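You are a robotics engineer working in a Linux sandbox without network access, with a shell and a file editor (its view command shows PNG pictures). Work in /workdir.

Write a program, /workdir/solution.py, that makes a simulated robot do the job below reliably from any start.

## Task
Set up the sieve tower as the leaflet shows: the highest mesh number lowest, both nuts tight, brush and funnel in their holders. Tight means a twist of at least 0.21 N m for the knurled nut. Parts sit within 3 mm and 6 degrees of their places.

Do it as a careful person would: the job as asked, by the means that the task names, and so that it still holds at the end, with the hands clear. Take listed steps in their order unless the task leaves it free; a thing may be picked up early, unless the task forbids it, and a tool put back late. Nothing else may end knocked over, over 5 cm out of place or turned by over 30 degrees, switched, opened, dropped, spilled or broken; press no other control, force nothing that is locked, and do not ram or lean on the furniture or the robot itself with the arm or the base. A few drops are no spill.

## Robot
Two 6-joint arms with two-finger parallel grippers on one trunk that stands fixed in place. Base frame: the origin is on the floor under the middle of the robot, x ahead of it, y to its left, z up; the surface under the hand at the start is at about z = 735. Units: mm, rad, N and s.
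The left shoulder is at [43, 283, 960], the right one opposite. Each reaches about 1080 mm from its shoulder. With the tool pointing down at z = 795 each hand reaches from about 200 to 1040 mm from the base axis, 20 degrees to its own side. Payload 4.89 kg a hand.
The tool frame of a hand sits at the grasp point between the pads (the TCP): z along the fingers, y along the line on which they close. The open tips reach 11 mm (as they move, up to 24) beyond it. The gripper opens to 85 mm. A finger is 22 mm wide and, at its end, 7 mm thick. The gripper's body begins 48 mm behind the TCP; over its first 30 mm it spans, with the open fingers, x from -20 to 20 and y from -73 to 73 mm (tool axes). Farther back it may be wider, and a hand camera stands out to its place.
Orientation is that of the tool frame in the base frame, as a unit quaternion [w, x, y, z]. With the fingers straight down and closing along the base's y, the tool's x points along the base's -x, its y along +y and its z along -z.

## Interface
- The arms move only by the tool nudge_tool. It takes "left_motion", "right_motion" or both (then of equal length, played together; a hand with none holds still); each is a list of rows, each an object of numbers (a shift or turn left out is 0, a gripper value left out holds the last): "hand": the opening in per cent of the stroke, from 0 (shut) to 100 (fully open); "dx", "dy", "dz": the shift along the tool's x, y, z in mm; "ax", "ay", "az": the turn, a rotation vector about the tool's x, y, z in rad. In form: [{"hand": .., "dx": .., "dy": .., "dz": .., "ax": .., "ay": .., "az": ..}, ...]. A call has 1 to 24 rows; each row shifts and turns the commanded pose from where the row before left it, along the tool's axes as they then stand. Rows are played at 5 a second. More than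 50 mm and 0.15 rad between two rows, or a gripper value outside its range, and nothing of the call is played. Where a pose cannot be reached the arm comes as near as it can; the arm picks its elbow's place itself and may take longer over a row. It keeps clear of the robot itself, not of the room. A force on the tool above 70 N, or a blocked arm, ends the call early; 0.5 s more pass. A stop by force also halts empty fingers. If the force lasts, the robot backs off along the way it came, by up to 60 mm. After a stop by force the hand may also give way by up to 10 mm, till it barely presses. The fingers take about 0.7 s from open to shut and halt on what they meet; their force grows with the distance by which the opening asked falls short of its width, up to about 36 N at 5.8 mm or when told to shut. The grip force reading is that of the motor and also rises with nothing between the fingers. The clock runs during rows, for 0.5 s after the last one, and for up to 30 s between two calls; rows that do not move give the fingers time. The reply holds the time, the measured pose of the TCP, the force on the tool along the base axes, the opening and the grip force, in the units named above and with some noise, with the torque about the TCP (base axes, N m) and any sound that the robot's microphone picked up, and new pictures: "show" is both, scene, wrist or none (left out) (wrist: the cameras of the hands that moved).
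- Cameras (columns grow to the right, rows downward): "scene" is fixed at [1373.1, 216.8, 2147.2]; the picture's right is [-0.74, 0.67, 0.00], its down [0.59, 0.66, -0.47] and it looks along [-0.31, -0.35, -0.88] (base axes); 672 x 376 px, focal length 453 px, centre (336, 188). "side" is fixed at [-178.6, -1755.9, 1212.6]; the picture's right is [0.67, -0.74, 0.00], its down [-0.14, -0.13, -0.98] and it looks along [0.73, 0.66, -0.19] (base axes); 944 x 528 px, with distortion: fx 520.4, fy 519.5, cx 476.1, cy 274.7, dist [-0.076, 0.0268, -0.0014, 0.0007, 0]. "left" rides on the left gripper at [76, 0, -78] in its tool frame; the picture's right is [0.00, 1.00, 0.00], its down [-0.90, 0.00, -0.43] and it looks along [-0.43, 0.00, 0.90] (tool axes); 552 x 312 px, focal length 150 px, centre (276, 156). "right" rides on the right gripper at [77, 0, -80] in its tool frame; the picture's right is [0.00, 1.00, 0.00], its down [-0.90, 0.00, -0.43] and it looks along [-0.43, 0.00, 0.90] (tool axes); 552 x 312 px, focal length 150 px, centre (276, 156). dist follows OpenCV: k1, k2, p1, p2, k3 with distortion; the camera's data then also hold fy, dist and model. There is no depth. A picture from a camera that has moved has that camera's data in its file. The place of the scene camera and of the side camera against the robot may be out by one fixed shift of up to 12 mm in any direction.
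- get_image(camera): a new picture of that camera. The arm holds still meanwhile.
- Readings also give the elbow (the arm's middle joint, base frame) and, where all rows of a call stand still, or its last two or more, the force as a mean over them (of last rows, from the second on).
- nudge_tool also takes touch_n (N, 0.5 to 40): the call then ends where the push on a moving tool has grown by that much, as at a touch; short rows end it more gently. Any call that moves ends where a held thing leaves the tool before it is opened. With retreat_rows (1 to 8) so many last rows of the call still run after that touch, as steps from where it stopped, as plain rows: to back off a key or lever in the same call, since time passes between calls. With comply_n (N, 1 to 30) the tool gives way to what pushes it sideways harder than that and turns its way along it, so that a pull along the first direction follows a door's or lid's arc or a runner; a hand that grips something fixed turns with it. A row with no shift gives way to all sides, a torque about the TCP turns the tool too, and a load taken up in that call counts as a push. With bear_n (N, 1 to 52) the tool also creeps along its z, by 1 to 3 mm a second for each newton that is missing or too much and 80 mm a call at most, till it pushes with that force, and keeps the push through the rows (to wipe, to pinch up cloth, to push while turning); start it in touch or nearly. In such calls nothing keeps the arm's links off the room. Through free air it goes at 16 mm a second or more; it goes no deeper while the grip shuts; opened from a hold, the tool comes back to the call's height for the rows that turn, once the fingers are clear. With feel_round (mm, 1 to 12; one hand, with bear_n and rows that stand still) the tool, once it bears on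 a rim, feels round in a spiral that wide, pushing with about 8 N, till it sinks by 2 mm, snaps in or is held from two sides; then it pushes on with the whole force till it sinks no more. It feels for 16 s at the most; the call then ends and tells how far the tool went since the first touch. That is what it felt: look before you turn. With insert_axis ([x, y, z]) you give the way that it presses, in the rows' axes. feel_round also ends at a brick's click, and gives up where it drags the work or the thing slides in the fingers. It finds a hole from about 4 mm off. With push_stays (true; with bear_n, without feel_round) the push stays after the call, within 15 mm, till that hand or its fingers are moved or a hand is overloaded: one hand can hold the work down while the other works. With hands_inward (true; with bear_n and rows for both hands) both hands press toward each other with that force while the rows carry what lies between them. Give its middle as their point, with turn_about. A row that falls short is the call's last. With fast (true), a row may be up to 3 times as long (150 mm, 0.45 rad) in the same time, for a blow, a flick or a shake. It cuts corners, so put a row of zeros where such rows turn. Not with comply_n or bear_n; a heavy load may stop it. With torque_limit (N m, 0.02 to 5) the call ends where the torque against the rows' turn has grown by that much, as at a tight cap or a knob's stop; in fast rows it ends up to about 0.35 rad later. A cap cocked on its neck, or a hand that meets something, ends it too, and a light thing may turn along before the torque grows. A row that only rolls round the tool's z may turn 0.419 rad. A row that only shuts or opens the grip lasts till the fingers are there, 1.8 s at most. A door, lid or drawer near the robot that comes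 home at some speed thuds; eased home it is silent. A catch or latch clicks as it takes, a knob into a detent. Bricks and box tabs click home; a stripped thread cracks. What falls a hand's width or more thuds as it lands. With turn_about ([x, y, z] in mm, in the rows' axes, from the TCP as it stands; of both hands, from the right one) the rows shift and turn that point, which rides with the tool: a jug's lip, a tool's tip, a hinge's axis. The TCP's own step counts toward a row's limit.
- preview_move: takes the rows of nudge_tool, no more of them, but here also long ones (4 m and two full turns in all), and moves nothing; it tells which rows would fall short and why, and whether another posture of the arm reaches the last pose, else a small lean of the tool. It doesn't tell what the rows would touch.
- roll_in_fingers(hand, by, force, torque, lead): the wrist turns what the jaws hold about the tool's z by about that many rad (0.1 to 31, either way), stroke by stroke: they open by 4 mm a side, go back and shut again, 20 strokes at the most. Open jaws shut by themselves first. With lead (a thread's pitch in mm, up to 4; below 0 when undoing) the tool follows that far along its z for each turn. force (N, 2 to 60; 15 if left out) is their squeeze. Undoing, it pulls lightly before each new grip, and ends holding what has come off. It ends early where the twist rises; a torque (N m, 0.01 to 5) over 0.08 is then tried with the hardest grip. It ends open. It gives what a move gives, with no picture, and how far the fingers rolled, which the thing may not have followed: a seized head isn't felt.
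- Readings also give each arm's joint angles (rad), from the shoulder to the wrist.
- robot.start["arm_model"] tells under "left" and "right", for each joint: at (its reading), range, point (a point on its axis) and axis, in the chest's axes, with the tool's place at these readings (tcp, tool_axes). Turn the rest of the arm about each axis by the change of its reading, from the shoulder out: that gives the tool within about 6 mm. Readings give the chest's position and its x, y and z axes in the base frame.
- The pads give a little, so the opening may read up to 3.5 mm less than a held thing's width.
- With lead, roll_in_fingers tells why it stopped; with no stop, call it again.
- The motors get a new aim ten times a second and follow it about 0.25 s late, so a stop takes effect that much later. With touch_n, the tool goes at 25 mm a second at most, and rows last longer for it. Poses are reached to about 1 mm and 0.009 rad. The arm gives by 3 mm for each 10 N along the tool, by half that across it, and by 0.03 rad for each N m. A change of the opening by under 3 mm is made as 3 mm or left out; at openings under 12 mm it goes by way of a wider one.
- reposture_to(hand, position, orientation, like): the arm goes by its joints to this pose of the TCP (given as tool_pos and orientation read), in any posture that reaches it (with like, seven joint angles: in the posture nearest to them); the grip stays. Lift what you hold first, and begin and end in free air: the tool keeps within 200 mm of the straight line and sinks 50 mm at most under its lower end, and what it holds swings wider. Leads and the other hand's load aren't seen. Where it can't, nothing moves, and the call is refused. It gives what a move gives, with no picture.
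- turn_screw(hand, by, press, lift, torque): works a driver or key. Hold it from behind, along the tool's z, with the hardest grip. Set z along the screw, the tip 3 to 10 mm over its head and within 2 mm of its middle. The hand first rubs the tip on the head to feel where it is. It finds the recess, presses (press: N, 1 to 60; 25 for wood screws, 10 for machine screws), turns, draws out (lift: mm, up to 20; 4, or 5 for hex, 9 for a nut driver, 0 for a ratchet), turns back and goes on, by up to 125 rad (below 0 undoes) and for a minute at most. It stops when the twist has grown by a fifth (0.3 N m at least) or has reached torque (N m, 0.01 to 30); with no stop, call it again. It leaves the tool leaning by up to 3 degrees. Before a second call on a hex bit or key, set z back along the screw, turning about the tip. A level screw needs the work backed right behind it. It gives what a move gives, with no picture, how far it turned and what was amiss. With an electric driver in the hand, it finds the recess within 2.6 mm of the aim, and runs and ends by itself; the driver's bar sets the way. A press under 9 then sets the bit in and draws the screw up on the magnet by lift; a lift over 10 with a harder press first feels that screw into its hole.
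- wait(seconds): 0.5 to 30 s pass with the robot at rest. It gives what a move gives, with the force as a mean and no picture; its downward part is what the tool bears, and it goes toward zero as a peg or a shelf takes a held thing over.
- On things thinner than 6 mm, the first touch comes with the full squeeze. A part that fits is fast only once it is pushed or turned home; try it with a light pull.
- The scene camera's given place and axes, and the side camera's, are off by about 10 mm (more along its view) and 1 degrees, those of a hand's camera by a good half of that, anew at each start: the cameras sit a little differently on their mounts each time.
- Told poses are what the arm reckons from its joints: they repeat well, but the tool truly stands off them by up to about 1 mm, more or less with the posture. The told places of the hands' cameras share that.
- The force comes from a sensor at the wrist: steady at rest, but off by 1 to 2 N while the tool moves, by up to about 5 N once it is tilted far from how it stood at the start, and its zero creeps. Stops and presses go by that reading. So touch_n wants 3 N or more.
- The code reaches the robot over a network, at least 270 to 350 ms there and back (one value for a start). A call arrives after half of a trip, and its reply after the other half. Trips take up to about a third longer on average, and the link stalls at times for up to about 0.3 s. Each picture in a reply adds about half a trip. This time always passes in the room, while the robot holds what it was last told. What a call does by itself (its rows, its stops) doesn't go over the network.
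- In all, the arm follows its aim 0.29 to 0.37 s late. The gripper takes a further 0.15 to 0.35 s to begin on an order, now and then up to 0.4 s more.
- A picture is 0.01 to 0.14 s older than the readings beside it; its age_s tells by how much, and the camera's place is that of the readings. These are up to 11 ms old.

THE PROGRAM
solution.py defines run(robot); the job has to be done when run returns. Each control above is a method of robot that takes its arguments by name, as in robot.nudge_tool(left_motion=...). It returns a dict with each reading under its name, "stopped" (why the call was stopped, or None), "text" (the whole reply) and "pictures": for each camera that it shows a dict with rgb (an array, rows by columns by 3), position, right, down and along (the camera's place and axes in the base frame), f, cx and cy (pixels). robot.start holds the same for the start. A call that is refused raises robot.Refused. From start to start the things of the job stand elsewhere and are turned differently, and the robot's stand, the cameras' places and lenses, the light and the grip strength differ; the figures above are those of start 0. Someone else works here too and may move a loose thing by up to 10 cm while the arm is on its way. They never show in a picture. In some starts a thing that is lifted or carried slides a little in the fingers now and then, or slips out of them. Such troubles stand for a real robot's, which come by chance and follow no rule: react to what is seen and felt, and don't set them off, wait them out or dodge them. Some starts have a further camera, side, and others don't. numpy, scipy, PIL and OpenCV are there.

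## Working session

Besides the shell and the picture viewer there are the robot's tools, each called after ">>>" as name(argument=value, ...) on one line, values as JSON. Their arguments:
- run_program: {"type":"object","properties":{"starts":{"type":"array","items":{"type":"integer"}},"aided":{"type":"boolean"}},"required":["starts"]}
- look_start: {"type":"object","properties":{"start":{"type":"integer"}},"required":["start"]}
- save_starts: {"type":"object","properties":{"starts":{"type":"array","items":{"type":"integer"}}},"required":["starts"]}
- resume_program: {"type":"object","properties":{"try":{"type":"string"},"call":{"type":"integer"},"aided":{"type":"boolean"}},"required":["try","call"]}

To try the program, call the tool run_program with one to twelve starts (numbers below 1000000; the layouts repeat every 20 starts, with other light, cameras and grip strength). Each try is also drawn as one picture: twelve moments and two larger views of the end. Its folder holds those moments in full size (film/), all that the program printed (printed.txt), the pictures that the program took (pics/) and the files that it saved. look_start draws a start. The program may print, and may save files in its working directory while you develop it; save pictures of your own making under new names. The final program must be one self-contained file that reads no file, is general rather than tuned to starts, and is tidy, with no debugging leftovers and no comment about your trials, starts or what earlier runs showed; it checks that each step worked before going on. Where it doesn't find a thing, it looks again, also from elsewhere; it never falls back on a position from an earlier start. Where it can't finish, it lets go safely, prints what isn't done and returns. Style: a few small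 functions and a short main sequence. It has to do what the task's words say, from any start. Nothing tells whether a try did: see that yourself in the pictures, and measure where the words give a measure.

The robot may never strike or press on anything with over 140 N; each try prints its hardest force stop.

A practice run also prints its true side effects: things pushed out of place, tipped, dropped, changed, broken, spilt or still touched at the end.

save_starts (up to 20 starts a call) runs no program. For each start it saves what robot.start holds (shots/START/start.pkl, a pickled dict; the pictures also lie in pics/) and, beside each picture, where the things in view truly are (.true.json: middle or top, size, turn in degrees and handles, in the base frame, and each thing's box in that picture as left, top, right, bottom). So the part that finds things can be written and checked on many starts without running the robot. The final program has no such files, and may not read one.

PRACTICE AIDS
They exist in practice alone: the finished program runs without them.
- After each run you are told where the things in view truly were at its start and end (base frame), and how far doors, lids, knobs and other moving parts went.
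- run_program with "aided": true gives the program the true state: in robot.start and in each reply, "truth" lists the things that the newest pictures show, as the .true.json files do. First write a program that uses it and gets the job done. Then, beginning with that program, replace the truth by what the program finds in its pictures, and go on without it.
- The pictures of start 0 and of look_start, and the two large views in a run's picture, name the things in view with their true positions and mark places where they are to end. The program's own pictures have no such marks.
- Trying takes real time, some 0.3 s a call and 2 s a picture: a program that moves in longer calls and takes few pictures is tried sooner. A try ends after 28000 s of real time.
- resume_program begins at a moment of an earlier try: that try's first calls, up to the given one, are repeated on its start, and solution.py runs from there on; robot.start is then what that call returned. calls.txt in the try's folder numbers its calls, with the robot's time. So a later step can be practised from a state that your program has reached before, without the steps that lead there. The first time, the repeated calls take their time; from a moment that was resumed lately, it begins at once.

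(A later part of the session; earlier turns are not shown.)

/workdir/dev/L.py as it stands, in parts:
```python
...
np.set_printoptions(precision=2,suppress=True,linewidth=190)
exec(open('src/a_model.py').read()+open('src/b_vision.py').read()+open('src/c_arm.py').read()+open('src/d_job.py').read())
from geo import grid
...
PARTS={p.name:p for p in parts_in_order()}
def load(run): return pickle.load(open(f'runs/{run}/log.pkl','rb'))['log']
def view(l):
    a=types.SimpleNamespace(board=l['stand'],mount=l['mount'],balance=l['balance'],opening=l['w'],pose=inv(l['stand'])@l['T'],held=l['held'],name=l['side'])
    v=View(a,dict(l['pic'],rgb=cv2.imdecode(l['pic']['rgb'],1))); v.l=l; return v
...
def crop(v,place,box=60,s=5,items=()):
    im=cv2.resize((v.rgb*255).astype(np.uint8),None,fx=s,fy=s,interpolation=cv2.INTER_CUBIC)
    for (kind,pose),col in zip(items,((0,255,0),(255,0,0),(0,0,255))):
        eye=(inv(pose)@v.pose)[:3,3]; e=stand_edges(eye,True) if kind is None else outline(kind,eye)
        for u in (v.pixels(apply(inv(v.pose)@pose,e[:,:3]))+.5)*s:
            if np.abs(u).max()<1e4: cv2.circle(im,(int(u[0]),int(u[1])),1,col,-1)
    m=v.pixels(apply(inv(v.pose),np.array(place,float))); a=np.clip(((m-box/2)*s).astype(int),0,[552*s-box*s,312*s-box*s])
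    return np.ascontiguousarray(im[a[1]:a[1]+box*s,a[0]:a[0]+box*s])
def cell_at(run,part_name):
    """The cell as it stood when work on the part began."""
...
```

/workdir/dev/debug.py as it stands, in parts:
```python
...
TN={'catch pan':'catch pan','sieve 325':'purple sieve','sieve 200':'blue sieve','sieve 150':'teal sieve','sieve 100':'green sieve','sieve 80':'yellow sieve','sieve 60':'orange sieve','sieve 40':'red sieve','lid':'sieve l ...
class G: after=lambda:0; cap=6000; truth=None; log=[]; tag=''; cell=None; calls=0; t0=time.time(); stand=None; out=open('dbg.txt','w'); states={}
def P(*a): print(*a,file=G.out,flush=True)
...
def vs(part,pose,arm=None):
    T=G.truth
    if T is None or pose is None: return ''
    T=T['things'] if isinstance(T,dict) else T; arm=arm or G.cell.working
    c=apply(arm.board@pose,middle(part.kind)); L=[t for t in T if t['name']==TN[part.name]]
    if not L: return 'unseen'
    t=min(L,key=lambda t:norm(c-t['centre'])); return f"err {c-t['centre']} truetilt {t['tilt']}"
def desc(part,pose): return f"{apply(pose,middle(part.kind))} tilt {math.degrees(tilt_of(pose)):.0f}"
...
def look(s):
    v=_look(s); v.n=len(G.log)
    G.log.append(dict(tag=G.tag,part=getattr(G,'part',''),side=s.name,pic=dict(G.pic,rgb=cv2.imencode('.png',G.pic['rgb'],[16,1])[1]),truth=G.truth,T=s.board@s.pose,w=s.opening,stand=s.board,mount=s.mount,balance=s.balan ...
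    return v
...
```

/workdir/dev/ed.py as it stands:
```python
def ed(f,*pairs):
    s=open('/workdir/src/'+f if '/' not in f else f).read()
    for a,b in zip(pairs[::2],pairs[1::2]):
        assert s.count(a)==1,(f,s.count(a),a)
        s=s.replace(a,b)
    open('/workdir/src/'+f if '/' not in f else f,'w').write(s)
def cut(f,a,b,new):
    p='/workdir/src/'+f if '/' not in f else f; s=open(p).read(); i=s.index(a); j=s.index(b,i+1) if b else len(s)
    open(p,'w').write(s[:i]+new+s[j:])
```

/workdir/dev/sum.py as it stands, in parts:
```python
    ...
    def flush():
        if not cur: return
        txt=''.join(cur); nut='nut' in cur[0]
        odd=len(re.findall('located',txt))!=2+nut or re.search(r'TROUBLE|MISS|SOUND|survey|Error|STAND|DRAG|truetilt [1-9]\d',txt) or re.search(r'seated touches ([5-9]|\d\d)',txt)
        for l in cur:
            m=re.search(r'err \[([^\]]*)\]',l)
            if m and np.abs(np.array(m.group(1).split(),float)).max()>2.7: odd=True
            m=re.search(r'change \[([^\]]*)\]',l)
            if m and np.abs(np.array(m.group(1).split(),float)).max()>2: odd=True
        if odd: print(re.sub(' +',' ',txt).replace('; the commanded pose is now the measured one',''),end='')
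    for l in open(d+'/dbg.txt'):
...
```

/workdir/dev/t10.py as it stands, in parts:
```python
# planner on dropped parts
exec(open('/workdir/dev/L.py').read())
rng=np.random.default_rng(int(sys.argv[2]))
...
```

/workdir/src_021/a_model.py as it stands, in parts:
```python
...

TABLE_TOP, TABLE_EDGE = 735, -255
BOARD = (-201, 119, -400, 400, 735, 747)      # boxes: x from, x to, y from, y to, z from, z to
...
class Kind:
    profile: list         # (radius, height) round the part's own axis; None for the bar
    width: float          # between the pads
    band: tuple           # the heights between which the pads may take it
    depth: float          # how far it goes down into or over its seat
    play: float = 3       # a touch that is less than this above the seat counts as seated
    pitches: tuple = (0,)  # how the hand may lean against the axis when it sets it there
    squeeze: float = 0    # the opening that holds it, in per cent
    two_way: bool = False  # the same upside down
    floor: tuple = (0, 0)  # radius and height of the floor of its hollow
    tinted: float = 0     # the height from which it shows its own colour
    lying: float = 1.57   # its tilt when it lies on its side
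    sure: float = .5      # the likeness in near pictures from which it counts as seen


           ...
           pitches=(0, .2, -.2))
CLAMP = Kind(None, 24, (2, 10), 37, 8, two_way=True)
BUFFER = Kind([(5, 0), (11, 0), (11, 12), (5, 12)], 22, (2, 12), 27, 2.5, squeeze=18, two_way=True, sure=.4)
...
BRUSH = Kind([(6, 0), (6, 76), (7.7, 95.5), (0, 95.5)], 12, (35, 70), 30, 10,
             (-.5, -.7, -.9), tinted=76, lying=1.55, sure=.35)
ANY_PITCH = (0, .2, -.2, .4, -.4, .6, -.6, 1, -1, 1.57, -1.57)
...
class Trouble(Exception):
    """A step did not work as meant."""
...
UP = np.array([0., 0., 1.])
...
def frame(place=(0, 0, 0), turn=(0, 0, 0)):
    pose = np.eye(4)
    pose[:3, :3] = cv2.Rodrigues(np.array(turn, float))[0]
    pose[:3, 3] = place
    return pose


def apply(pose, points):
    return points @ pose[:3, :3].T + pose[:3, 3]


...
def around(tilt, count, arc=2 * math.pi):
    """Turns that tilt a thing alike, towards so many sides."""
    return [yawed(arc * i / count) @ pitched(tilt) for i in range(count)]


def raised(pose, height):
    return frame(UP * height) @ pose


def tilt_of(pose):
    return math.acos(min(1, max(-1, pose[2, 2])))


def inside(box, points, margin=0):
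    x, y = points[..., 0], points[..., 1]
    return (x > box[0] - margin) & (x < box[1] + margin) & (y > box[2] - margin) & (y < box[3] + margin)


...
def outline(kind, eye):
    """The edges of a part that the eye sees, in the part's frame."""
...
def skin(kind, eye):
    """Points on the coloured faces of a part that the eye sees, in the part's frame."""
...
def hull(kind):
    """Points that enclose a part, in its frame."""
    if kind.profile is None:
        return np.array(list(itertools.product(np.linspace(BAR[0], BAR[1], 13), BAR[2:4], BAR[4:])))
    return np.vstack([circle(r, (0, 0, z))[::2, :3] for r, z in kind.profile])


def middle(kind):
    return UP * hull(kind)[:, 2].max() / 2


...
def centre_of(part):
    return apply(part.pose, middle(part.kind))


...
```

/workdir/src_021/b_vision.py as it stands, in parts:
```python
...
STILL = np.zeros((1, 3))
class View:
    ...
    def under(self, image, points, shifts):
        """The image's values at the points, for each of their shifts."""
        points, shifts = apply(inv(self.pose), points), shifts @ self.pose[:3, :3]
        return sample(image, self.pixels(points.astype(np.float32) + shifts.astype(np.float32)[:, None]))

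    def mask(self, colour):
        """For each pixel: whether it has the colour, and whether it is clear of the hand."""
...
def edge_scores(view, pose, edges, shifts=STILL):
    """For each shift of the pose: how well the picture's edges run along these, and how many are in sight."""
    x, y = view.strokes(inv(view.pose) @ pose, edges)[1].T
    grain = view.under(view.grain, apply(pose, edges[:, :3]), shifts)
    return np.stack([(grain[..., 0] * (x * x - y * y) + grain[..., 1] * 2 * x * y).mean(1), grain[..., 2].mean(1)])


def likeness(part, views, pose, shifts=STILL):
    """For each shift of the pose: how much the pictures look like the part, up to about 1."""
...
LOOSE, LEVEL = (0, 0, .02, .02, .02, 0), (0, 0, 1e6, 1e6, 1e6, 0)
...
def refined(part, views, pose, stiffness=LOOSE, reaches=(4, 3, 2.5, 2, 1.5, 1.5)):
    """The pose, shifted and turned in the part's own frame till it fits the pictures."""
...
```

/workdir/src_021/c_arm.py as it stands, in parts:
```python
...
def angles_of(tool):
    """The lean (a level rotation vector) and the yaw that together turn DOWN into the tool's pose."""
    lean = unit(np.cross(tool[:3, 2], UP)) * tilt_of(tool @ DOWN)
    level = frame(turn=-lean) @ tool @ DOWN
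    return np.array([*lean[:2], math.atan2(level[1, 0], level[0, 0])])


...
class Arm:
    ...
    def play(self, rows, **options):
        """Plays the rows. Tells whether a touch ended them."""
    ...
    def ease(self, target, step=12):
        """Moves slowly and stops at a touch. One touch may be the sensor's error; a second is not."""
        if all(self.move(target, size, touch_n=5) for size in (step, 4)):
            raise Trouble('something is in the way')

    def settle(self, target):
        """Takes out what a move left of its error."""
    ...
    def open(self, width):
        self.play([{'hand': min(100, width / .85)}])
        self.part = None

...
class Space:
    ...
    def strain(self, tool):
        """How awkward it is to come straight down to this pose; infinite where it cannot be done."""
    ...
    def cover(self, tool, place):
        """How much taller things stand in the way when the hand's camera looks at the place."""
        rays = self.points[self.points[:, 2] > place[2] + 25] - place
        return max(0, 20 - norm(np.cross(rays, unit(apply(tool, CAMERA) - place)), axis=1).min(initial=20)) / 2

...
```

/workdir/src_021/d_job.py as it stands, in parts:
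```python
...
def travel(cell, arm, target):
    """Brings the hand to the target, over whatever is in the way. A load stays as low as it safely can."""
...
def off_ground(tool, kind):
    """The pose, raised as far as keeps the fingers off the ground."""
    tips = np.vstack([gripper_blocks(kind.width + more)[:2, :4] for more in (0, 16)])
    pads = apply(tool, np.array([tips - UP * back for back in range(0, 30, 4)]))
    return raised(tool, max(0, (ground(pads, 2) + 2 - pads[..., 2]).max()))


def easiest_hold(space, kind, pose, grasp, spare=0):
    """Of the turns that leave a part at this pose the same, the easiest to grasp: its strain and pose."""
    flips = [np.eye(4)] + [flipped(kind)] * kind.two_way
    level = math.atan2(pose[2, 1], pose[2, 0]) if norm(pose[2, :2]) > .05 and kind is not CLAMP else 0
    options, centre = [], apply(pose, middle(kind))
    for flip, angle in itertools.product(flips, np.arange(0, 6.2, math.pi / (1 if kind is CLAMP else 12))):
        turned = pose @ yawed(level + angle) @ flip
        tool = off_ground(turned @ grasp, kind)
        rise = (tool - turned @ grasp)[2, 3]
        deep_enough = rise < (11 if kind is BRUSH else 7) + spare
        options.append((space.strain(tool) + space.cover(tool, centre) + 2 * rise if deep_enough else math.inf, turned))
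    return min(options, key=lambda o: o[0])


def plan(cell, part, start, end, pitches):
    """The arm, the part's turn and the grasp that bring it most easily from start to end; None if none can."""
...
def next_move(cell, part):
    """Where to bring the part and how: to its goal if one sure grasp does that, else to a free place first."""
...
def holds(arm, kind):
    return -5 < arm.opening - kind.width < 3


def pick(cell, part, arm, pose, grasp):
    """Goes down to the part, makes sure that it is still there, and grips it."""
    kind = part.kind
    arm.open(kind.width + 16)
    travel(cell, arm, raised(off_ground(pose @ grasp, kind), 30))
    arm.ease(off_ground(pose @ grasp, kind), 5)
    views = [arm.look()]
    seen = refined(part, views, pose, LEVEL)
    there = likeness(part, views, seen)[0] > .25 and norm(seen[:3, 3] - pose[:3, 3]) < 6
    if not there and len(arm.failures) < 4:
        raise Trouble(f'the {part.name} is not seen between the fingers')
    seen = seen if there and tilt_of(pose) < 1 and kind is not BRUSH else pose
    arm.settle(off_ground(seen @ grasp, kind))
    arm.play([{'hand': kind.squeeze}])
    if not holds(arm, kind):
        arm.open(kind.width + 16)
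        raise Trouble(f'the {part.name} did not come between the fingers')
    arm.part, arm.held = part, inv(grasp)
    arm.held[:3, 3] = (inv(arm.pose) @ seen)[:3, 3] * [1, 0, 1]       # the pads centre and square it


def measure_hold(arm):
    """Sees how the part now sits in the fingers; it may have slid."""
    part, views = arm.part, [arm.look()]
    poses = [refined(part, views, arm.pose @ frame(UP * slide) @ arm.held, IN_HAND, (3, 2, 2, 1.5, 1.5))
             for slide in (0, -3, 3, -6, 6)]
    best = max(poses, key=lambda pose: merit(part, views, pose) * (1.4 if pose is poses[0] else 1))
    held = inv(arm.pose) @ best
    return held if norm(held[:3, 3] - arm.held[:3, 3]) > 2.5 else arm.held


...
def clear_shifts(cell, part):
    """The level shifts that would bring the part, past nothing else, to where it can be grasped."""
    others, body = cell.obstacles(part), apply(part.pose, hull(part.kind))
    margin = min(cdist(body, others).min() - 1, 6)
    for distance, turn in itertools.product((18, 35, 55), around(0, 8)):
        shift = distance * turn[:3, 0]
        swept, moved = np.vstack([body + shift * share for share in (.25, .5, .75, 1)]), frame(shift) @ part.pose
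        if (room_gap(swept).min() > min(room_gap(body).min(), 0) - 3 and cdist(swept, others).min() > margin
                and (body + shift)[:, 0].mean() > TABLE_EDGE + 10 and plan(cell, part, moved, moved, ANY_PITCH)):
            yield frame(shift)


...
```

View /workdir/v/a.png

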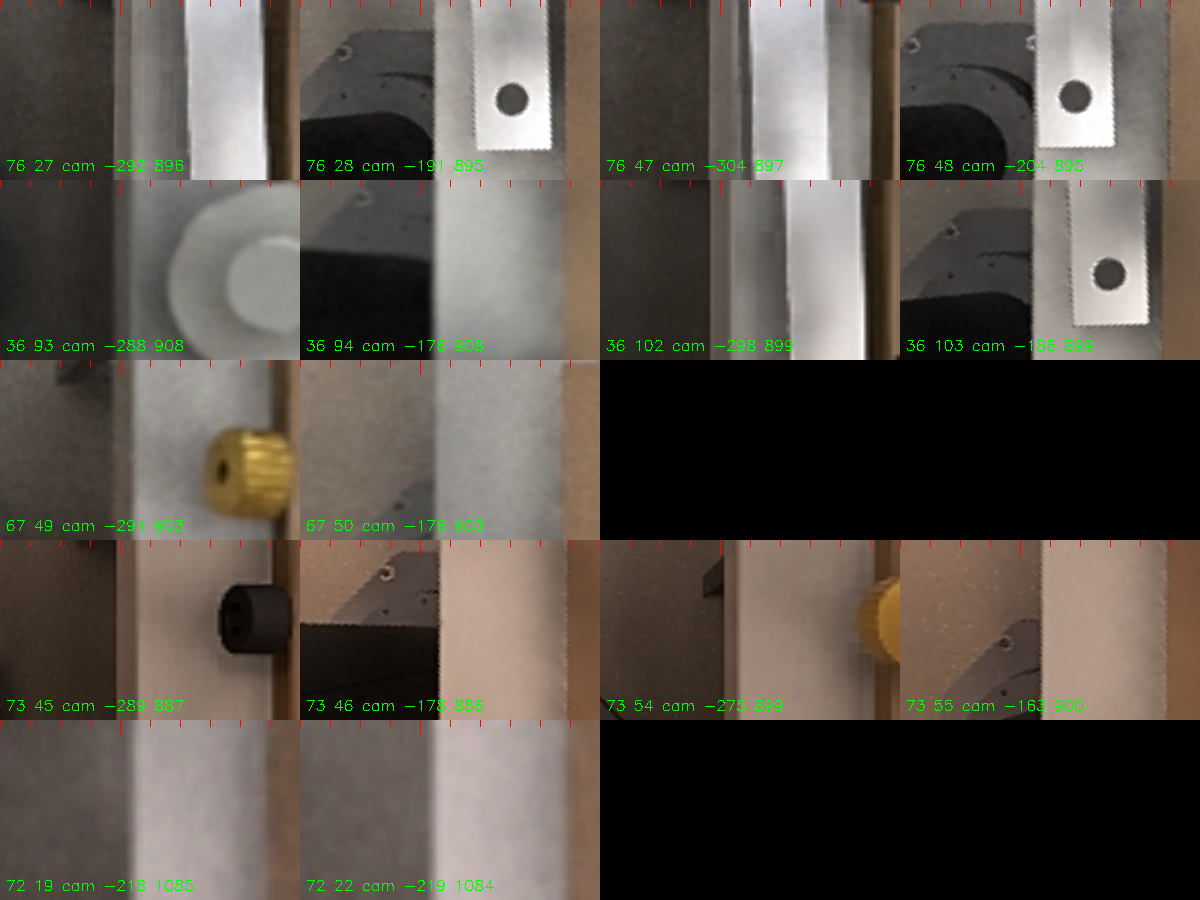

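```bash
cd /workdir; sh() { echo "##### $1"; sed -n '/LAYOUT/,$p' runs/021_start$1/dbg.txt | sed 's/  */ /g; s/<run_path>.Trouble://; s/; the commanded pose is now the measured one//; s/truetilt/tt/; s/ is not seen between the fingers/ NOTSEEN/' | cut -c1-130; }; sh 62 | grep -v "hold\|^END" | head -56; sh 64 | grep -v "^END"| head -44
```

```text
##### 62
 LAYOUT 2
== lay right buffer
 located [27, 28] right [-186.7 -215.1 753. ] tilt 0 like 0.82 ex 0.71 err [-0.6 -0. -0.8] tt 0 
 CANNOT LAY
== lay right nut
 located [29, 30] right [-153.5 -347.8 753.5] tilt 0 like 0.84 ex 0.79 err [-0.5 0.3 -0.3] tt 0 
 picked 31 w 27.7 shift [ 0.1 -1.3 -0. ] err [-0.4 -1. -0.3] tt 0
== clamp bar call 143 clock 312 real 868
 located [32, 33] right [ -65.7 -250.2 752. ] tilt 0 like 0.89 ex 0.67 err [-0.6 -0.2 -0.8] tt 0 
 plan right to [ 0. 0. 913.] angles [ 0. -0. -86.]
 picked 34 w 24.1 shift [ 0.5 0.6 -0. ] err [-0.1 0.4 -0.8] tt 0
 seated touches 1 [0.2] [0.1 0.1 0.2] F [0.2, 0.0, 0.8]
 located [36, 37] right [ -0. -0.2 918.8] tilt 0 like 0.63 ex 0.64 err [-0.7 -0.3 -0. ] tt 0 GOAL
== right buffer call 188 clock 413 real 954
 located [38, 39] right [-186.8 -215.2 753. ] tilt 0 like 0.83 ex 0.76 err [-0.6 -0.1 -0.8] tt 0 
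 plan right to [ 0. -70. 923.] angles [ 0. -0. -74.7]
 picked 40 w 17.9 shift [ 0.2 -0.4 0. ] err [-0.4 -0.5 -0.8] tt 0
 seated touches 1 [-0.3] [ 0.2 -0.2 -0.3] F [0.6, 0.0, 0.2]
 located [42, 43] right [ 0.4 -69.4 929.6] tilt 0 like 0.64 ex 0.55 err [-0.3 -0.5 -0.2] tt 0 GOAL
== right nut call 237 clock 514 real 1053
 located [44, 45] left [-27.8 71.3 769.5] tilt 0 like 0.59 ex 0.62 err [ 1.1 -0.7 0.6] tt 0 
 plan left to [-140. -90. 747.] angles [ 0.1 -34.4 0.2]
 TROUBLE 255  the right nut NOTSEEN [-36.5 71.6 791.4] w 44.0
 located [47, 48] left [-27.6 71.7 769.5] tilt 0 like 0.60 ex 0.65 err [ 1.3 -0.3 0.6] tt 0 
 plan right to [-140. -90. 747.] angles [ 0.1 -34.4 0.1]
 TROUBLE 280  the right nut NOTSEEN [-35.3 71.9 790.9] w 43.7
 located [50, 51] left [-27.6 71.5 769.5] tilt 0 like 0.57 ex 0.62 err [ 1.2 -0.5 0.6] tt 0 
 plan left to [-140. -90. 747.] angles [ 0.1 -34.4 0.1]
 TROUBLE 305  the right nut NOTSEEN [-35.8 71.8 791.6] w 44.0
 located [53, 54] left [-27.5 71.6 769.5] tilt 0 like 0.57 ex 0.63 err [ 1.3 -0.3 0.6] tt 0 
 plan right to [-140. -90. 747.] angles [ 0.1 -34.4 0.1]
 TROUBLE 330  the right nut NOTSEEN [-35.9 71.9 791.5] w 43.7
 located [56, 57] left [-27.9 71.4 769.5] tilt 0 like 0.57 ex 0.58 err [ 0.9 -0.6 0.6] tt 0 
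 plan left to [-140. -90. 747.] angles [ 0. -34.4 0.1]
 TROUBLE 355  the right nut NOTSEEN [-36.8 71. 790.5] w 44.0
 located [59, 60] left [-27.6 71.5 769.5] tilt 0 like 0.61 ex 0.64 err [ 1.3 -0.5 0.6] tt 0 
 plan right to [-140. -90. 747.] angles [ 0.1 -34.4 0.1]
 TROUBLE 380  the right nut NOTSEEN [-35.1 71.1 791.1] w 43.7
 located [62, 63] left [-27.8 71.5 769.5] tilt 0 like 0.58 ex 0.64 err [ 1. -0.5 0.6] tt 0 
 plan left to [-140. -90. 747.] angles [ 0. -34.4 0.1]
 TROUBLE 405  the right nut NOTSEEN [-36.5 71.3 791. ] w 44.0
 located [65, 66] left [-27.7 71.5 769.5] tilt 0 like 0.62 ex 0.69 err [ 1.1 -0.5 0.6] tt 0 
 plan right to [-140. -90. 747.] angles [ 0.1 -34.4 0.1]
 TROUBLE 430  the right nut NOTSEEN [-36. 71.6 791.2] w 43.7
 located [68, 69] left [-27.6 71.5 769.5] tilt 0 like 0.59 ex 0.62 err [ 1.2 -0.5 0.6] tt 0 
 plan left to [-140. -90. 747.] angles [ 0.1 -34.4 0.2]
 picked 70 w 27.7 shift [-0. 0.3 0. ] err [ 1.2 -0.3 0.6] tt 0
 located [71, 72] right [-140.7 -91.2 753.5] tilt 0 like 0.84 ex 0.74 err [-0.5 -0.2 -0.3] tt 0 
 plan right to [ 0. -70. 935.] angles [-0. -0. 0.3]
 picked 73 w 27.7 shift [ 0.5 -0.3 -0. ] err [ 0. -0.5 -0.3] tt 0
 seated touches 1 [7.5] [0.2 0.2 7.5] F [0.1, 0.0, 0.3]
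 located [75, 76] right [ 0.3 -70. 948.6] tilt 0 like 0.74 ex 0.71 err [-0.4 -0.1 -1.2] tt 0 
 under nut 77 True err [-0.7 -1.1 -0.8] tt 0
##### 64
 LAYOUT 4
== brush call 104 clock 180 real 733
 located [27, 28] right [ 4.9 -304.8 794.7] tilt 0 like 0.57 ex 0.60 err [ 0.1 0.5 -0.1] tt 0 
 plan right to [-56. 66. 763.] angles [ -0. -28.6 -0. ]
 TROUBLE 122  the brush NOTSEEN [ -2.8 -305.1 808.3] w 27.5
 located [30, 31] right [ 4.2 -305.1 794.8] tilt 0 like 0.59 ex 0.67 err [-0.6 0.1 -0.1] tt 0 
 plan right to [-56. 66. 763.] angles [-14.3 -24.8 -30. ]
 TROUBLE 140  the brush NOTSEEN [ -1.6 -302.1 808. ] w 27.5
 located [33, 34] right [ 4.1 -304.9 794.8] tilt 0 like 0.60 ex 0.65 err [-0.6 0.4 -0.1] tt 0 
 plan right to [-56. 66. 763.] angles [ 14.4 -24.8 30.1]
 TROUBLE 156  the brush NOTSEEN [ -2. -308.8 808.2] w 27.5
 located [36, 37] right [ 4.4 -305. 794.8] tilt 0 like 0.59 ex 0.67 err [-0.4 0.3 -0.1] tt 0 
 plan right to [-56. 66. 763.] angles [-24.8 -14.3 -59.9]
 TROUBLE 174  the brush NOTSEEN [ 0.8 -297.7 808.7] w 27.5
 located [39, 40] right [ 4.2 -305. 794.8] tilt 0 like 0.60 ex 0.68 err [-0.6 0.2 -0.1] tt 0 
 plan right to [-56. 66. 763.] angles [ 24.8 -14.3 60.1]
 picked 41 w 12.0 shift [-0.3 0.2 0. ] err [-0.6 0.5 -0.1] tt 0
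 SOUND 200 ['heard: thud']
 FORCED DROP [ -28.7 -136.2 920.9]
 TROUBLE 201  the held thing left the tool [ -28.7 -136.2 920.9] w 0.0
 located [42, 43] right [ -27.3 -134.9 794.8] tilt 0 like 0.69 ex 0.66 err [ 0.1 0.4 -0.1] tt 1 
 plan right to [-56. 66. 763.] angles [ 0. -28.6 0.1]
 picked 44 w 11.5 shift [ 0. -0. 0.] err [ 0.2 0.4 -0.1] tt 1
 SOUND 225 ['heard: thud']
 FORCED DROP [-41.3 -91.5 941.7]
 TROUBLE 226  the held thing left the tool [-41.3 -91.5 941.7] w 0.0
 MISS [45, 46] [ -30.6 -106.9 754.7] tilt 88 like 0.25 err [38.9 30.4 0.9] tt 89
 survey 239
 search brush [ -69.9 -137.7 754.2] tilt 90 0.55
 located [55, 56] right [ -69.9 -137.2 754. ] tilt 88 like 0.63 ex 0.70 err [-0.5 0.1 0.2] tt 89 
 plan right to [-140. 0. 747.] angles [-17.6 -25.4 -34.7]
 picked 57 w 12.0 shift [-0.2 -0.3 -0. ] err [-0.7 -0.1 0.2] tt 89
 located [58, 59] right [-138.2 0. 794.8] tilt 0 like 0.71 ex 0.75 err [ 0.4 0.4 -0.1] tt 0 
 plan left to [-56. 66. 763.] angles [ 0.1 -28.6 0.1]
 picked 60 w 12.0 shift [ 0. -0.3 0. ] err [ 1.1 0.6 -0.4] tt 0
 hold 61 w 12.0 change [ 0. 0. -0. 0. 0. 0.] err [ 1.4 0.4 -0.1] tt 0 angles [ -0.2 -28.6 0. ]
 seated touches 2 [12.5 0.7] [-0.3 -0.5 0.7] F [1.1, -1.2, 0.1]
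 located [62, 63] left [-54.6 65.9 811.6] tilt 2 like 0.52 ex 0.63 err [1.4 0.7 0.5] tt 0 GOAL
== funnel call 343 clock 678 real 1237
 located [64, 65] right [ 78.1 -150.6 780. ] tilt 0 like 0.59 ex 0.47 err [ 0.5 -0.5 0.2] tt 0 
 plan right to [-56. -66. 763.] angles [ 14.4 -24.8 30.1]
 picked 66 w 43.7 shift [-0.6 -0.3 0. ] err [-0.2 -0.6 0.2] tt 0
 SOUND 376 ['heard: thud']
```

```bash
cd /workdir; export OMP_NUM_THREADS=1; cat > /tmp/a.py <<'E'
exec(open('/workdir/dev/L.py').read())
ims=[]
for run,i,name,pose in (('021_start64',29,'brush',frame((4.4,-305,747))),('021_start64',32,'brush',frame((4.4,-305,747))),('021_start62',46,'right nut',frame((-27.7,71.5,763))),('021_start62',49,'right nut',frame((-27.7,71.5,763)))):
    v=view(load(run)[i]); p=PARTS[name]; s=refined(p,[v],pose,LEVEL); eye=(inv(pose)@v.pose)[:3,3]
    print(name,likeness(p,[v],pose),likeness(p,[v],s),(s-pose)[:3,3],edge_scores(v,s,outline(p.kind,eye)).ravel(),v.under(v.mask(p.colour),apply(pose,skin(p.kind,eye)),STILL).mean(1))
    ims.append(crop(v,apply(pose,middle(p.kind)),150 if name=='brush' else 75,2 if name=='brush' else 4,[(p.kind,s)]))
cv2.imwrite('v/a.png',np.hstack(ims)[...,::-1])
E
python3 /tmp/a.py;  sh() { echo "##### $1"; sed -n '/LAYOUT/,$p' runs/021_start$1/dbg.txt | sed 's/  */ /g; s/<run_path>.Trouble://; s/; the commanded pose is now the measured one//; s/truetilt/tt/; s/ is not seen between the fingers/ NOTSEEN/' | cut -c1-130; }; sh 66 | grep -v "hold\|^END\|plan\|picked"; sh 72 | head -12; sh 65 | head -6; grep -h -A1 INJECT runs/021_start7[36]/dbg.txt | sed 's/  */ /g' | cut -c1-100 | grep -v '^--'
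```

```text
brush [0.31] [0.14] [ 1.5  0.2 -0. ] [0.32 0.73] [[0.08 0.11]]
brush [0.09] [0.06] [ 1.29 -0.61 -0.  ] [0.31 0.73] [[0.01 0.01]]
right nut [0.08] [0.08] [ 0.44 -0.03 -0.  ] [0.3 1. ] [[0.07 1.  ]]
right nut [0.11] [0.11] [ 1.13 -0.3  -0.  ] [0.29 1.  ] [[0.14 1.  ]]
##### 66
 LAYOUT 6
== catch pan call 102 clock 182 real 784
 located [27, 28] left [-48.3 161.2 759.5] tilt 0 like 0.82 ex 0.71 err [1.1 1.3 0.3] tt 0 
 INJECT [ 0.9 -1.2 0. ]
 seated touches 5 [3.7 3.4 4.7 4.2 2.4] [-1.1 0.9 2.4] F [0.6, -0.4, 0.1]
 located [31, 32] left [ 0.3 0.5 776.7] tilt 1 like 0.77 ex 0.72 err [1.6 1.6 0.5] tt 0 GOAL
== sieve 325 call 161 clock 329 real 918
 located [33, 34] left [-85.4 257.2 757. ] tilt 0 like 0.89 ex 0.68 err [ 1. 1.2 -0.2] tt 0 
 INJECT [-0.8 -1.3 0. ]
 seated touches 1 [0.4] [-0. 0.2 0.4] F [0.1, -0.4, 1.0]
 located [37, 38] left [ -0.3 -0.3 794.5] tilt 1 like 0.81 ex 0.63 err [1.1 0.8 0.3] tt 0 GOAL
== sieve 200 call 209 clock 423 real 1004
 located [39, 40] left [ 37.6 383.3 757. ] tilt 0 like 0.89 ex 0.71 err [ 0.9 1.4 -0.2] tt 0 
 INJECT [-0.8 -1.3 0. ]
 seated touches 1 [0.6] [ 0. -0.3 0.6] F [0.1, 0.4, 1.0]
 located [43, 44] left [ -0.3 -0.6 808.7] tilt 1 like 0.85 ex 0.67 err [ 1.1 1.5 -0.5] tt 0 GOAL
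== sieve 150 call 254 clock 534 real 1105
 located [45, 46] left [-208.7 251.9 755.2] tilt 25 like 0.76 ex 0.54 err [0.6 1. 0. ] tt 26 
 located [48, 49] left [-48.6 180.3 757. ] tilt 0 like 0.84 ex 0.65 err [ 0.7 1.4 -0.2] tt 0 
 INJECT [-1. -1.1 0. ]
 seated touches 1 [0.2] [-0.1 0.1 0.2] F [0.9, 0.6, 0.8]
 located [52, 53] left [ -0.5 -0.2 823.7] tilt 1 like 0.79 ex 0.64 err [ 0.9 0.9 -0.5] tt 0 GOAL
== brush call 321 clock 682 real 1241
 located [54, 55] right [ 4.8 -305.2 794.7] tilt 0 like 0.64 ex 0.62 err [ 1.1 -0.2 -0.3] tt 0 
 FORCED DROP [ -28.1 -146. 880.5]
 TROUBLE 354  the held thing left the tool [ -28.1 -146. 880.5] w 0.0
 MISS [57, 58] [ -7.8 -145.4 757.5] tilt 91 like 0.05 err [-30.1 48.6 3.4] tt 89
 survey 368
 search brush [ 24.2 -195.7 754.4] tilt 91 0.53
 located [67, 68] right [ 13.3 -203.7 751.7] tilt 85 like 0.47 ex 0.45 err [-9.1 -9.8 -2.3] tt 89 
 TROUBLE 407  the brush NOTSEEN [ 15.5 -201.8 773.8] w 28.0
 located [70, 71] right [ 23.5 -195.3 754.2] tilt 89 like 0.62 ex 0.56 err [ 1.1 -1.3 0.2] tt 89 
 located [73, 74] right [-141.4 -44. 752.8] tilt 89 like 0.66 ex 0.61 err [ 0.6 0.3 -1.2] tt 89 
 seated touches 1 [1.2] [-0.1 -0.3 1.2] F [1.9, -1.3, 2.8]
 located [77, 78] left [-57.1 66. 810.6] tilt 1 like 0.53 ex 0.61 err [ 1.3 1.1 -0.6] tt 0 GOAL
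##### 72
 LAYOUT 12
== lay right nut
 located [27, 28] right [ -86.8 -179. 753.5] tilt 0 like 0.83 ex 0.78 err [-0.1 -1. 0. ] tt 0 
 CANNOT LAY
== lay right buffer
 located [29, 30] right [-132. -246.9 753. ] tilt 0 like 0.79 ex 0.72 err [-0.4 -0.8 -0.5] tt 0 
 picked 31 w 18.7 shift [ 0.9 -0.1 -0. ] err [ 0.5 -0.9 -0.5] tt 0
== right buffer call 140 clock 301 real 883
 located [32, 33] right [-65.9 -19.9 773.1] tilt 87 like 0.41 ex 0.46 err [-0. -0.9 -0.4] tt 90 
 plan right to [ -50. -138.9 754.1] angles [ -0.7 -35.4 -1.2]
 picked 34 w 18.7 shift [ 0. 0.1 -0. ] err [-0. -0.9 -0.4] tt 90
##### 65
 LAYOUT 5
== lay brush
 located [27, 28] right [ 3.7 -304.5 794.7] tilt 0 like 0.61 ex 0.59 err [-1. -0.1 -0.3] tt 0 
 CANNOT LAY
== brush call 114 clock 230 real 764
 INJECT [-1. 0.4 0. ]
 seated touches 1 [-0.1] [ 0.6 0.1 -0.1] F [0.6, -0.3, 1.3]
 INJECT [-0.3 1.1 0. ]
 seated touches 2 [25.9 0.3] [-0.4 -0.8 0.3] F [1.0, -0.5, 1.2]
 INJECT [0.1 1.1 0. ]
 seated touches 2 [14. 8.] [ 0.9 -1.7 8. ] F [-0.8, -4.8, -0.6]
 INJECT [ 1.4 -0.5 0. ]
 seated touches 5 [26.1 25. 25.9 25.4 -1.5] [-0.7 1.5 -1.5] F [-0.3, 0.6, 0.4]
 INJECT [0.8 1.3 0. ]
 seated touches 1 [0.1] [-0.4 -0.6 0.1] F [0.7, 0.6, 0.5]
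 INJECT [ 1. -1.1 0. ]
 seated touches 2 [13.9 7.8] [-0.3 1.5 7.8] F [-0.6, 3.5, -1.0]
 INJECT [ 0.8 -1.2 0. ]
 seated touches 4 [13.9 13.9 15.4 7.3] [-0.3 1.9 7.3] F [0.8, 0.6, 0.1]
```

View /workdir/v/a.png

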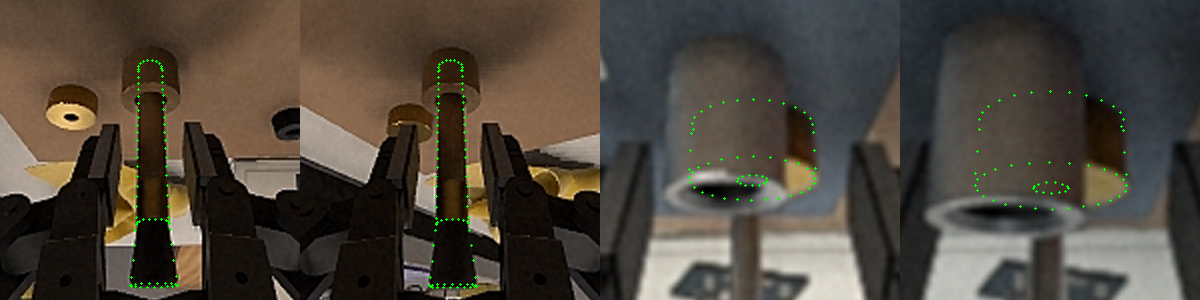

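```bash
cd /workdir; python3 - <<'E'
exec(open('/workdir/dev/ed.py').read())
ed('a_model.py',"TABLE_TOP, TABLE_EDGE = 735, -255","TABLE_TOP, TABLE_EDGE = 735, -245",
"    two_way: bool","    leeway: float = 7     # how much higher than planned the fingers may take it\n    two_way: bool",
"37, 8, two_way=True)","37, 8, leeway=4, two_way=True)",
"(-.5, -.7, -.9), tinted=76","(-.5, -.7, -.9), leeway=11, tinted=76")
ed('d_job.py',
"""    pads = apply(tool, np.array([tips - UP * back for back in range(0, 30, 4)]))
""","""    away = np.sign(tips) * [0, .5, 0] - UP        # the fingers grow thicker towards the hand
    pads = apply(tool, np.array([tips + away * back for back in range(0, 30, 4)]))
""",
"""        deep_enough = rise < (11 if kind is BRUSH else 7) + spare
        options.append((space.strain(tool) + space.cover(tool, centre) + 2 * rise if deep_enough else math.inf, turned))
""","""        strain = space.strain(tool) + space.cover(tool, centre) if rise < kind.leeway + spare else math.inf
        options.append((strain + 2 * rise, turned))
""",
"TABLE_EDGE + 10","TABLE_EDGE + 6","(18, 35, 55), around(0, 8)","(18, 15, 8, 35, 55), around(0, 8)")
cut('d_job.py','def pick','def measure_hold','''def descend(cell, arm, tool):
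    """Brings the hand down to the pose. Gives how far short it has to stay where the fingers meet something."""
    travel(cell, arm, raised(tool, 30))
    try:
        arm.ease(tool, 5)
        return 0
    except Trouble:
        short = (arm.pose - tool)[2, 3] + 1
        if short > 5:
            raise
        return short


def pick(cell, part, arm, pose, grasp):
    """Goes down to the part, makes sure that it is still there, and grips it."""
    kind, tool = part.kind, off_ground(pose @ grasp, part.kind)
    arm.open(kind.width + 16)
    short = descend(cell, arm, tool)
    views = [arm.look()]
    seen = refined(part, views, pose, LEVEL)
    there = likeness(part, views, seen)[0] > .25 and norm(seen[:3, 3] - pose[:3, 3]) < 6
    found_again = any(norm((tool - old)[:2, 3]) < 25 for each in cell.arms for old in each.failures)
    if not there and not found_again:             # else it is only hidden from here
        raise Trouble(f'the {part.name} is not seen between the fingers')
    seen = seen if there and tilt_of(pose) < 1 and kind is not BRUSH else pose
    arm.settle(raised(off_ground(seen @ grasp, kind), short))
    arm.play([{'hand': kind.squeeze}])
    if not holds(arm, kind):
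        arm.open(kind.width + 16)
        raise Trouble(f'the {part.name} did not come between the fingers')
    arm.part, arm.held = part, inv(grasp)
    arm.held[:3, 3] = (inv(arm.pose) @ seen)[:3, 3] * [1, 0, 1]       # the pads centre and square it


''')
E
awk 'length>120{print FILENAME": "FNR}' src/*.py
export OMP_NUM_THREADS=1; cat > /tmp/a.py <<'E'
exec(open('/workdir/dev/L.py').read())
import glob
# natural odd poses: plan as the logs located them
import re
for run in sorted(glob.glob('runs/018_*')):
    run=run[5:]
    for name in PARTS:
        cell,part=cell_at(run,name)
        if part.pose is None or (tilt_of(part.pose)<.05 and inside(BOARD,apply(part.pose,hull(part.kind))).all()): continue
        if int(sys.argv[1])!=int(run[-1])%2: continue
        m=next_move(cell,part); txt=f'{run} {name} {centre_of(part).round()} tilt {math.degrees(tilt_of(part.pose)):.0f}'
        if not m: print(txt,'NONE',next(clear_shifts(cell,part),np.eye(4))[:2,3]); continue
        end,(arm,pose,grasp)=m; print(txt,arm.name,np.degrees(angles_of(pose@grasp)).round(),'rise %.1f'%(off_ground(pose@grasp,part.kind)-pose@grasp)[2,3],end[:3,3].round(),flush=True)
E
sed -i "s/in zip(cell.arms,st\['arms'\]): a.stand/in zip(cell.arms,st['arms']): a.board/" dev/L.py; (python3 /tmp/a.py 0 >/tmp/b.txt 2>&1 & python3 /tmp/a.py 1 > /tmp/n.txt 2>&1; wait); cat /tmp/b.txt /tmp/n.txt | sed 's/  */ /g'
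```

```text
018_start30 sieve 200 [105. 265. 757.] tilt 0 left [-0. -0. -0.] rise 0.0 [ 0. 0. 798.]
018_start30 sieve 80 [-199. 408. 745.] tilt 0 left [ -0. 0. -30.] rise 0.0 [ 0. 0. 844.]
018_start30 lid [-187. -133. 759.] tilt 0 right [-0. -0. 1.] rise 0.0 [ 0. 0. 888.]
018_start34 sieve 80 [-178. 392. 757.] tilt 0 left [-0. 0. 1.] rise 0.0 [ 0. 0. 844.]
018_start34 lid [-216. -85. 747.] tilt 0 right [-0. -0. 0.] rise 0.0 [ 0. 0. 888.]
018_start34 left nut [-210. -209. 742.] tilt 0 right [ -9. -33. -15.] rise 0.0 [-140. 0. 747.]
018_start36 sieve 200 [103. 268. 757.] tilt 0 left [-0. -0. 0.] rise 0.0 [ 0. 0. 798.]
018_start36 sieve 100 [-39. 375. 757.] tilt 0 left [-0. 0. 1.] rise 0.0 [ 0. 0. 828.]
018_start36 sieve 80 [-133. 393. 757.] tilt 0 left [-0. -0. 1.] rise 0.0 [ 0. 0. 844.]
018_start36 lid [-213. -45. 747.] tilt 0 right [ 0. -0. 0.] rise 1.5 [ 0. 0. 888.]
018_start36 clamp bar [-220. -235. 740.] tilt 0 NONE [-12.73 12.73]
018_start36 left buffer [-100. -395. 753.] tilt 0 right [0. 0. 0.] rise 0.0 [ 0. 70. 923.]
018_start38 catch pan [-207. -24. 748.] tilt 0 right [ 0. -0. -15.] rise 4.0 [ 0. 0. 764.]
018_start38 sieve 150 [-189. 265. 757.] tilt 0 left [-0. 0. -0.] rise 0.0 [ 0. 0. 814.]
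018_start38 sieve 80 [-170. 373. 757.] tilt 0 left [-0. -0. 1.] rise 0.0 [ 0. 0. 844.]
018_start38 sieve 40 [-181. 127. 757.] tilt 0 left [-0. 0. 0.] rise 0.0 [ 0. 0. 874.]
Traceback (most recent call last):
 File "/tmp/a.py", line 8, in <module>
 cell,part=cell_at(run,name)
 ~~~~~~~^^^^^^^^^^
 File "<string>", line 29, in cell_at
IndexError: list index out of range
018_start21 catch pan [-174. 121. 760.] tilt 0 left [-0. -0. -0.] rise 0.0 [ 0. 0. 764.]
018_start21 sieve 325 [ 48. 377. 757.] tilt 0 left [ 6. -10. 30.] rise 0.0 [-140. -90. 747.]
018_start21 sieve 200 [119. 271. 757.] tilt 0 left [-0. -0. -0.] rise 0.0 [ 0. 0. 798.]
018_start21 sieve 150 [-180. 265. 757.] tilt 0 left [ 0. 0. -1.] rise 0.0 [ 0. 0. 814.]
018_start21 sieve 80 [-211. 365. 745.] tilt 0 left [ 0. -23. 0.] rise 0.0 [-140. -90. 747.]
018_start21 lid [-200. 14. 759.] tilt 0 left [ 0. -0. 1.] rise 0.0 [ 0. 0. 888.]
018_start21 clamp bar [ -64. -380. 752.] tilt 0 right [-0. -0. 87.] rise 0.0 [ 0. 0. 913.]
018_start21 right buffer [-120. -428. 741.] tilt 0 right [ 0. 0. -60.] rise 0.0 [ 0. -70. 923.]
018_start23 sieve 200 [-212. 352. 745.] tilt 0 left [ 0. 23. -0.] rise 0.1 [-140. 45. 747.]
018_start23 sieve 150 [-179. 228. 757.] tilt 0 left [ 0. 0. -1.] rise 0.0 [ 0. 0. 814.]
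018_start23 sieve 100 [ -8. 387. 757.] tilt 0 left [ 0. -0. -0.] rise 0.0 [ 0. 0. 828.]
018_start23 lid [-190. -71. 759.] tilt 0 right [-0. -0. 0.] rise 0.0 [ 0. 0. 888.]
018_start27 catch pan [-180. 168. 759.] tilt 0 left [ 0. 0. -0.] rise 0.0 [ 0. 0. 764.]
018_start27 sieve 200 [-149. 396. 757.] tilt 0 left [ 9. 33. -15.] rise 0.0 [-140. -135. 747.]
018_start27 sieve 80 [-175. 280. 757.] tilt 0 left [-0. 34. 0.] rise 0.0 [-140. -135. 747.]
018_start27 lid [-194. 51. 759.] tilt 0 left [ -0. -0. -44.] rise 0.0 [ 0. 0. 888.]
018_start27 left nut [-220. -307. 742.] tilt 0 right [0. 0. 0.] rise 0.0 [ 0. 70. 935.]
018_start27 funnel [-195. -38. 780.] tilt 0 right [ 0. -29. 1.] rise 0.0 [-56. -66. 763.]
018_start29 catch pan [-172. 128. 760.] tilt 0 left [-0. -0. -0.] rise 0.0 [ 0. 0. 764.]
018_start29 sieve 100 [-52. 387. 757.] tilt 0 left [ 6. -10. 31.] rise 0.0 [-140. 45. 747.]
018_start29 sieve 80 [-140. 381. 757.] tilt 0 left [-0. -0. 1.] rise 0.0 [ 0. 0. 844.]
018_start29 lid [-177. -145. 759.] tilt 0 right [-0. -0. 1.] rise 0.0 [ 0. 0. 888.]
018_start29 clamp bar [ 82. -353. 752.] tilt 0 right [ -0. -0. -78.] rise 0.0 [ 0. 0. 913.]
018_start29 right nut [-191. -259. 754.] tilt 0 right [ 0. -0. -60.] rise 0.0 [ 0. -70. 935.]
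018_start31 catch pan [-174. 70. 760.] tilt 0 left [-0. -0. -0.] rise 0.0 [ 0. 0. 764.]
018_start31 sieve 325 [-147. 387. 757.] tilt 0 left [ 8. -8. 44.] rise 0.0 [-140. 45. 747.]
018_start31 sieve 150 [-172. 258. 757.] tilt 0 left [ 0. 0. -1.] rise 0.0 [ 0. 0. 814.]
018_start31 sieve 80 [ 44. 387. 757.] tilt 0 left [ 8. -8. 46.] rise 0.0 [-140. 45. 747.]
018_start31 clamp bar [-109. -397. 752.] tilt 0 right [-0. -0. 77.] rise 0.0 [-140. 0. 747.]
018_start31 left nut [-208. -308. 741.] tilt 0 right [ -0. -34. -0.] rise 0.0 [-140. 0. 747.]
018_start33 sieve 325 [ 92. 348. 757.] tilt 0 left [-0. -0. -0.] rise 0.0 [ 0. 0. 784.]
018_start33 sieve 100 [ -5. 383. 757.] tilt 0 left [ 0. -0. 0.] rise 0.0 [ 0. 0. 828.]
018_start33 sieve 80 [-148. 408. 745.] tilt 0 left [-11. -3. -75.] rise 3.1 [-140. 0. 747.]
018_start33 left buffer [-212. -245. 741.] tilt 0 right [ 0. -34. 0.] rise 0.0 [-140. 0. 747.]
018_start33 right nut [-198. -371. 753.] tilt 0 right [ 0. -0. -44.] rise 0.0 [ 0. -70. 935.]
018_start33 left nut [ -72. -396. 753.] tilt 0 right [ 0. -0. 0.] rise 0.0 [ 0. 70. 935.]
018_start35 catch pan [-178. -11. 760.] tilt 0 right [-0. 0. -0.] rise 0.0 [ 0. 0. 764.]
018_start35 sieve 80 [-209. 344. 745.] tilt 0 left [-0. 34. 0.] rise 4.2 [-140. 0. 747.]
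018_start35 lid [-185. -155. 759.] tilt 0 right [ 0. -0. 1.] rise 0.0 [ 0. 0. 888.]
018_start37 sieve 200 [ 94. 289. 757.] tilt 0 left [-0. -0. -0.] rise 0.0 [ 0. 0. 798.]
018_start37 sieve 80 [-187. 388. 757.] tilt 0 left [-0. -0. 1.] rise 0.0 [ 0. 0. 844.]
018_start37 right buffer [-144. -390. 753.] tilt 0 right [0. 0. 0.] rise 0.0 [ 0. -70. 923.]
018_start37 left buffer [-215. -221. 741.] tilt 0 right [-0. 0. 0.] rise 0.0 [ 0. 70. 923.]
Traceback (most recent call last):
 File "/tmp/a.py", line 8, in <module>
 cell,part=cell_at(run,name)
 ~~~~~~~^^^^^^^^^^
 File "<string>", line 29, in cell_at
IndexError: list index out of range
```

```bash
cd /workdir; export OMP_NUM_THREADS=1; cat > /tmp/a.py <<'E'
exec(open('/workdir/dev/L.py').read())
cell,part=cell_at('018_start36','clamp bar'); p0=part.pose
for dx in (-8,-10,-12,-13,-14,-15,-16,-18):
    part.pose=frame((dx,0,0))@p0; txt='%.1f'%centre_of(part)[0]
    for pitch in ANY_PITCH:
        w=plan(cell,part,part.pose,part.pose,(pitch,))
        if w: txt+=' %.1f:r%.1f'%(pitch,(off_ground(w[1]@w[2],CLAMP)-w[1]@w[2])[2,3])
    print(txt)
E
python3 /tmp/a.py
```

```text
-228.1
-230.1
-232.1 0.2:r2.8 -0.2:r2.8
-233.1 0.0:r2.6 0.2:r2.8 -0.2:r2.8 0.4:r3.3 -0.4:r3.3
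-234.1 0.0:r2.6 0.2:r0.0 -0.2:r0.0 0.4:r3.3 -0.4:r3.3
-235.1 0.0:r0.0 0.2:r0.0 -0.2:r0.0 0.4:r0.0 -0.4:r0.0 0.6:r0.9 -0.6:r0.9
-236.1 0.0:r0.0 0.2:r0.0 -0.2:r0.0 0.4:r0.0 -0.4:r0.0 0.6:r0.9 -0.6:r0.9
-238.1 0.0:r0.0 0.2:r0.0 -0.2:r0.0 0.4:r0.0 -0.4:r0.0 0.6:r0.0 -0.6:r0.0 1.0:r2.6
```

```bash
cd /workdir; sed -i 's/(18, 15, 8, 35, 55), around(0, 8))/(18, 15, 8, 35, 55), around(0, 4) + around(0, 8)[1::2])/' src/d_job.py; sed -i 's/cap=6000/cap=7500/' dev/debug.py; dev/build.sh; export OMP_NUM_THREADS=1; python3 dev/smoke.py 018_start37 33 | tail -3; tail -5 /tmp/smoke/dbg.txt; cp -r src src_022
```

```text
reached picture 33
  picked 29 w 58.5 shift [-0.3  0.1 -0. ] err [-0.5  0.3  0.4] truetilt 0
  hold 30 w 58.5 change [0. 0. 0. 0. 0. 0.] err [-0.3 -1.5 -0.1] truetilt 1 angles [-0. -0. 45.]
  seated touches 1 [-5.] [ 0. -0. -5.] F [0.0, 0.0, 0.0]
  located [31, 32] right [  0.3   0.4 776.4] tilt 1 like 0.74 ex 0.74 err [ 0.  -0.1  0.3] truetilt 0 GOAL
== sieve 325 call 144 clock 0 real 158
```

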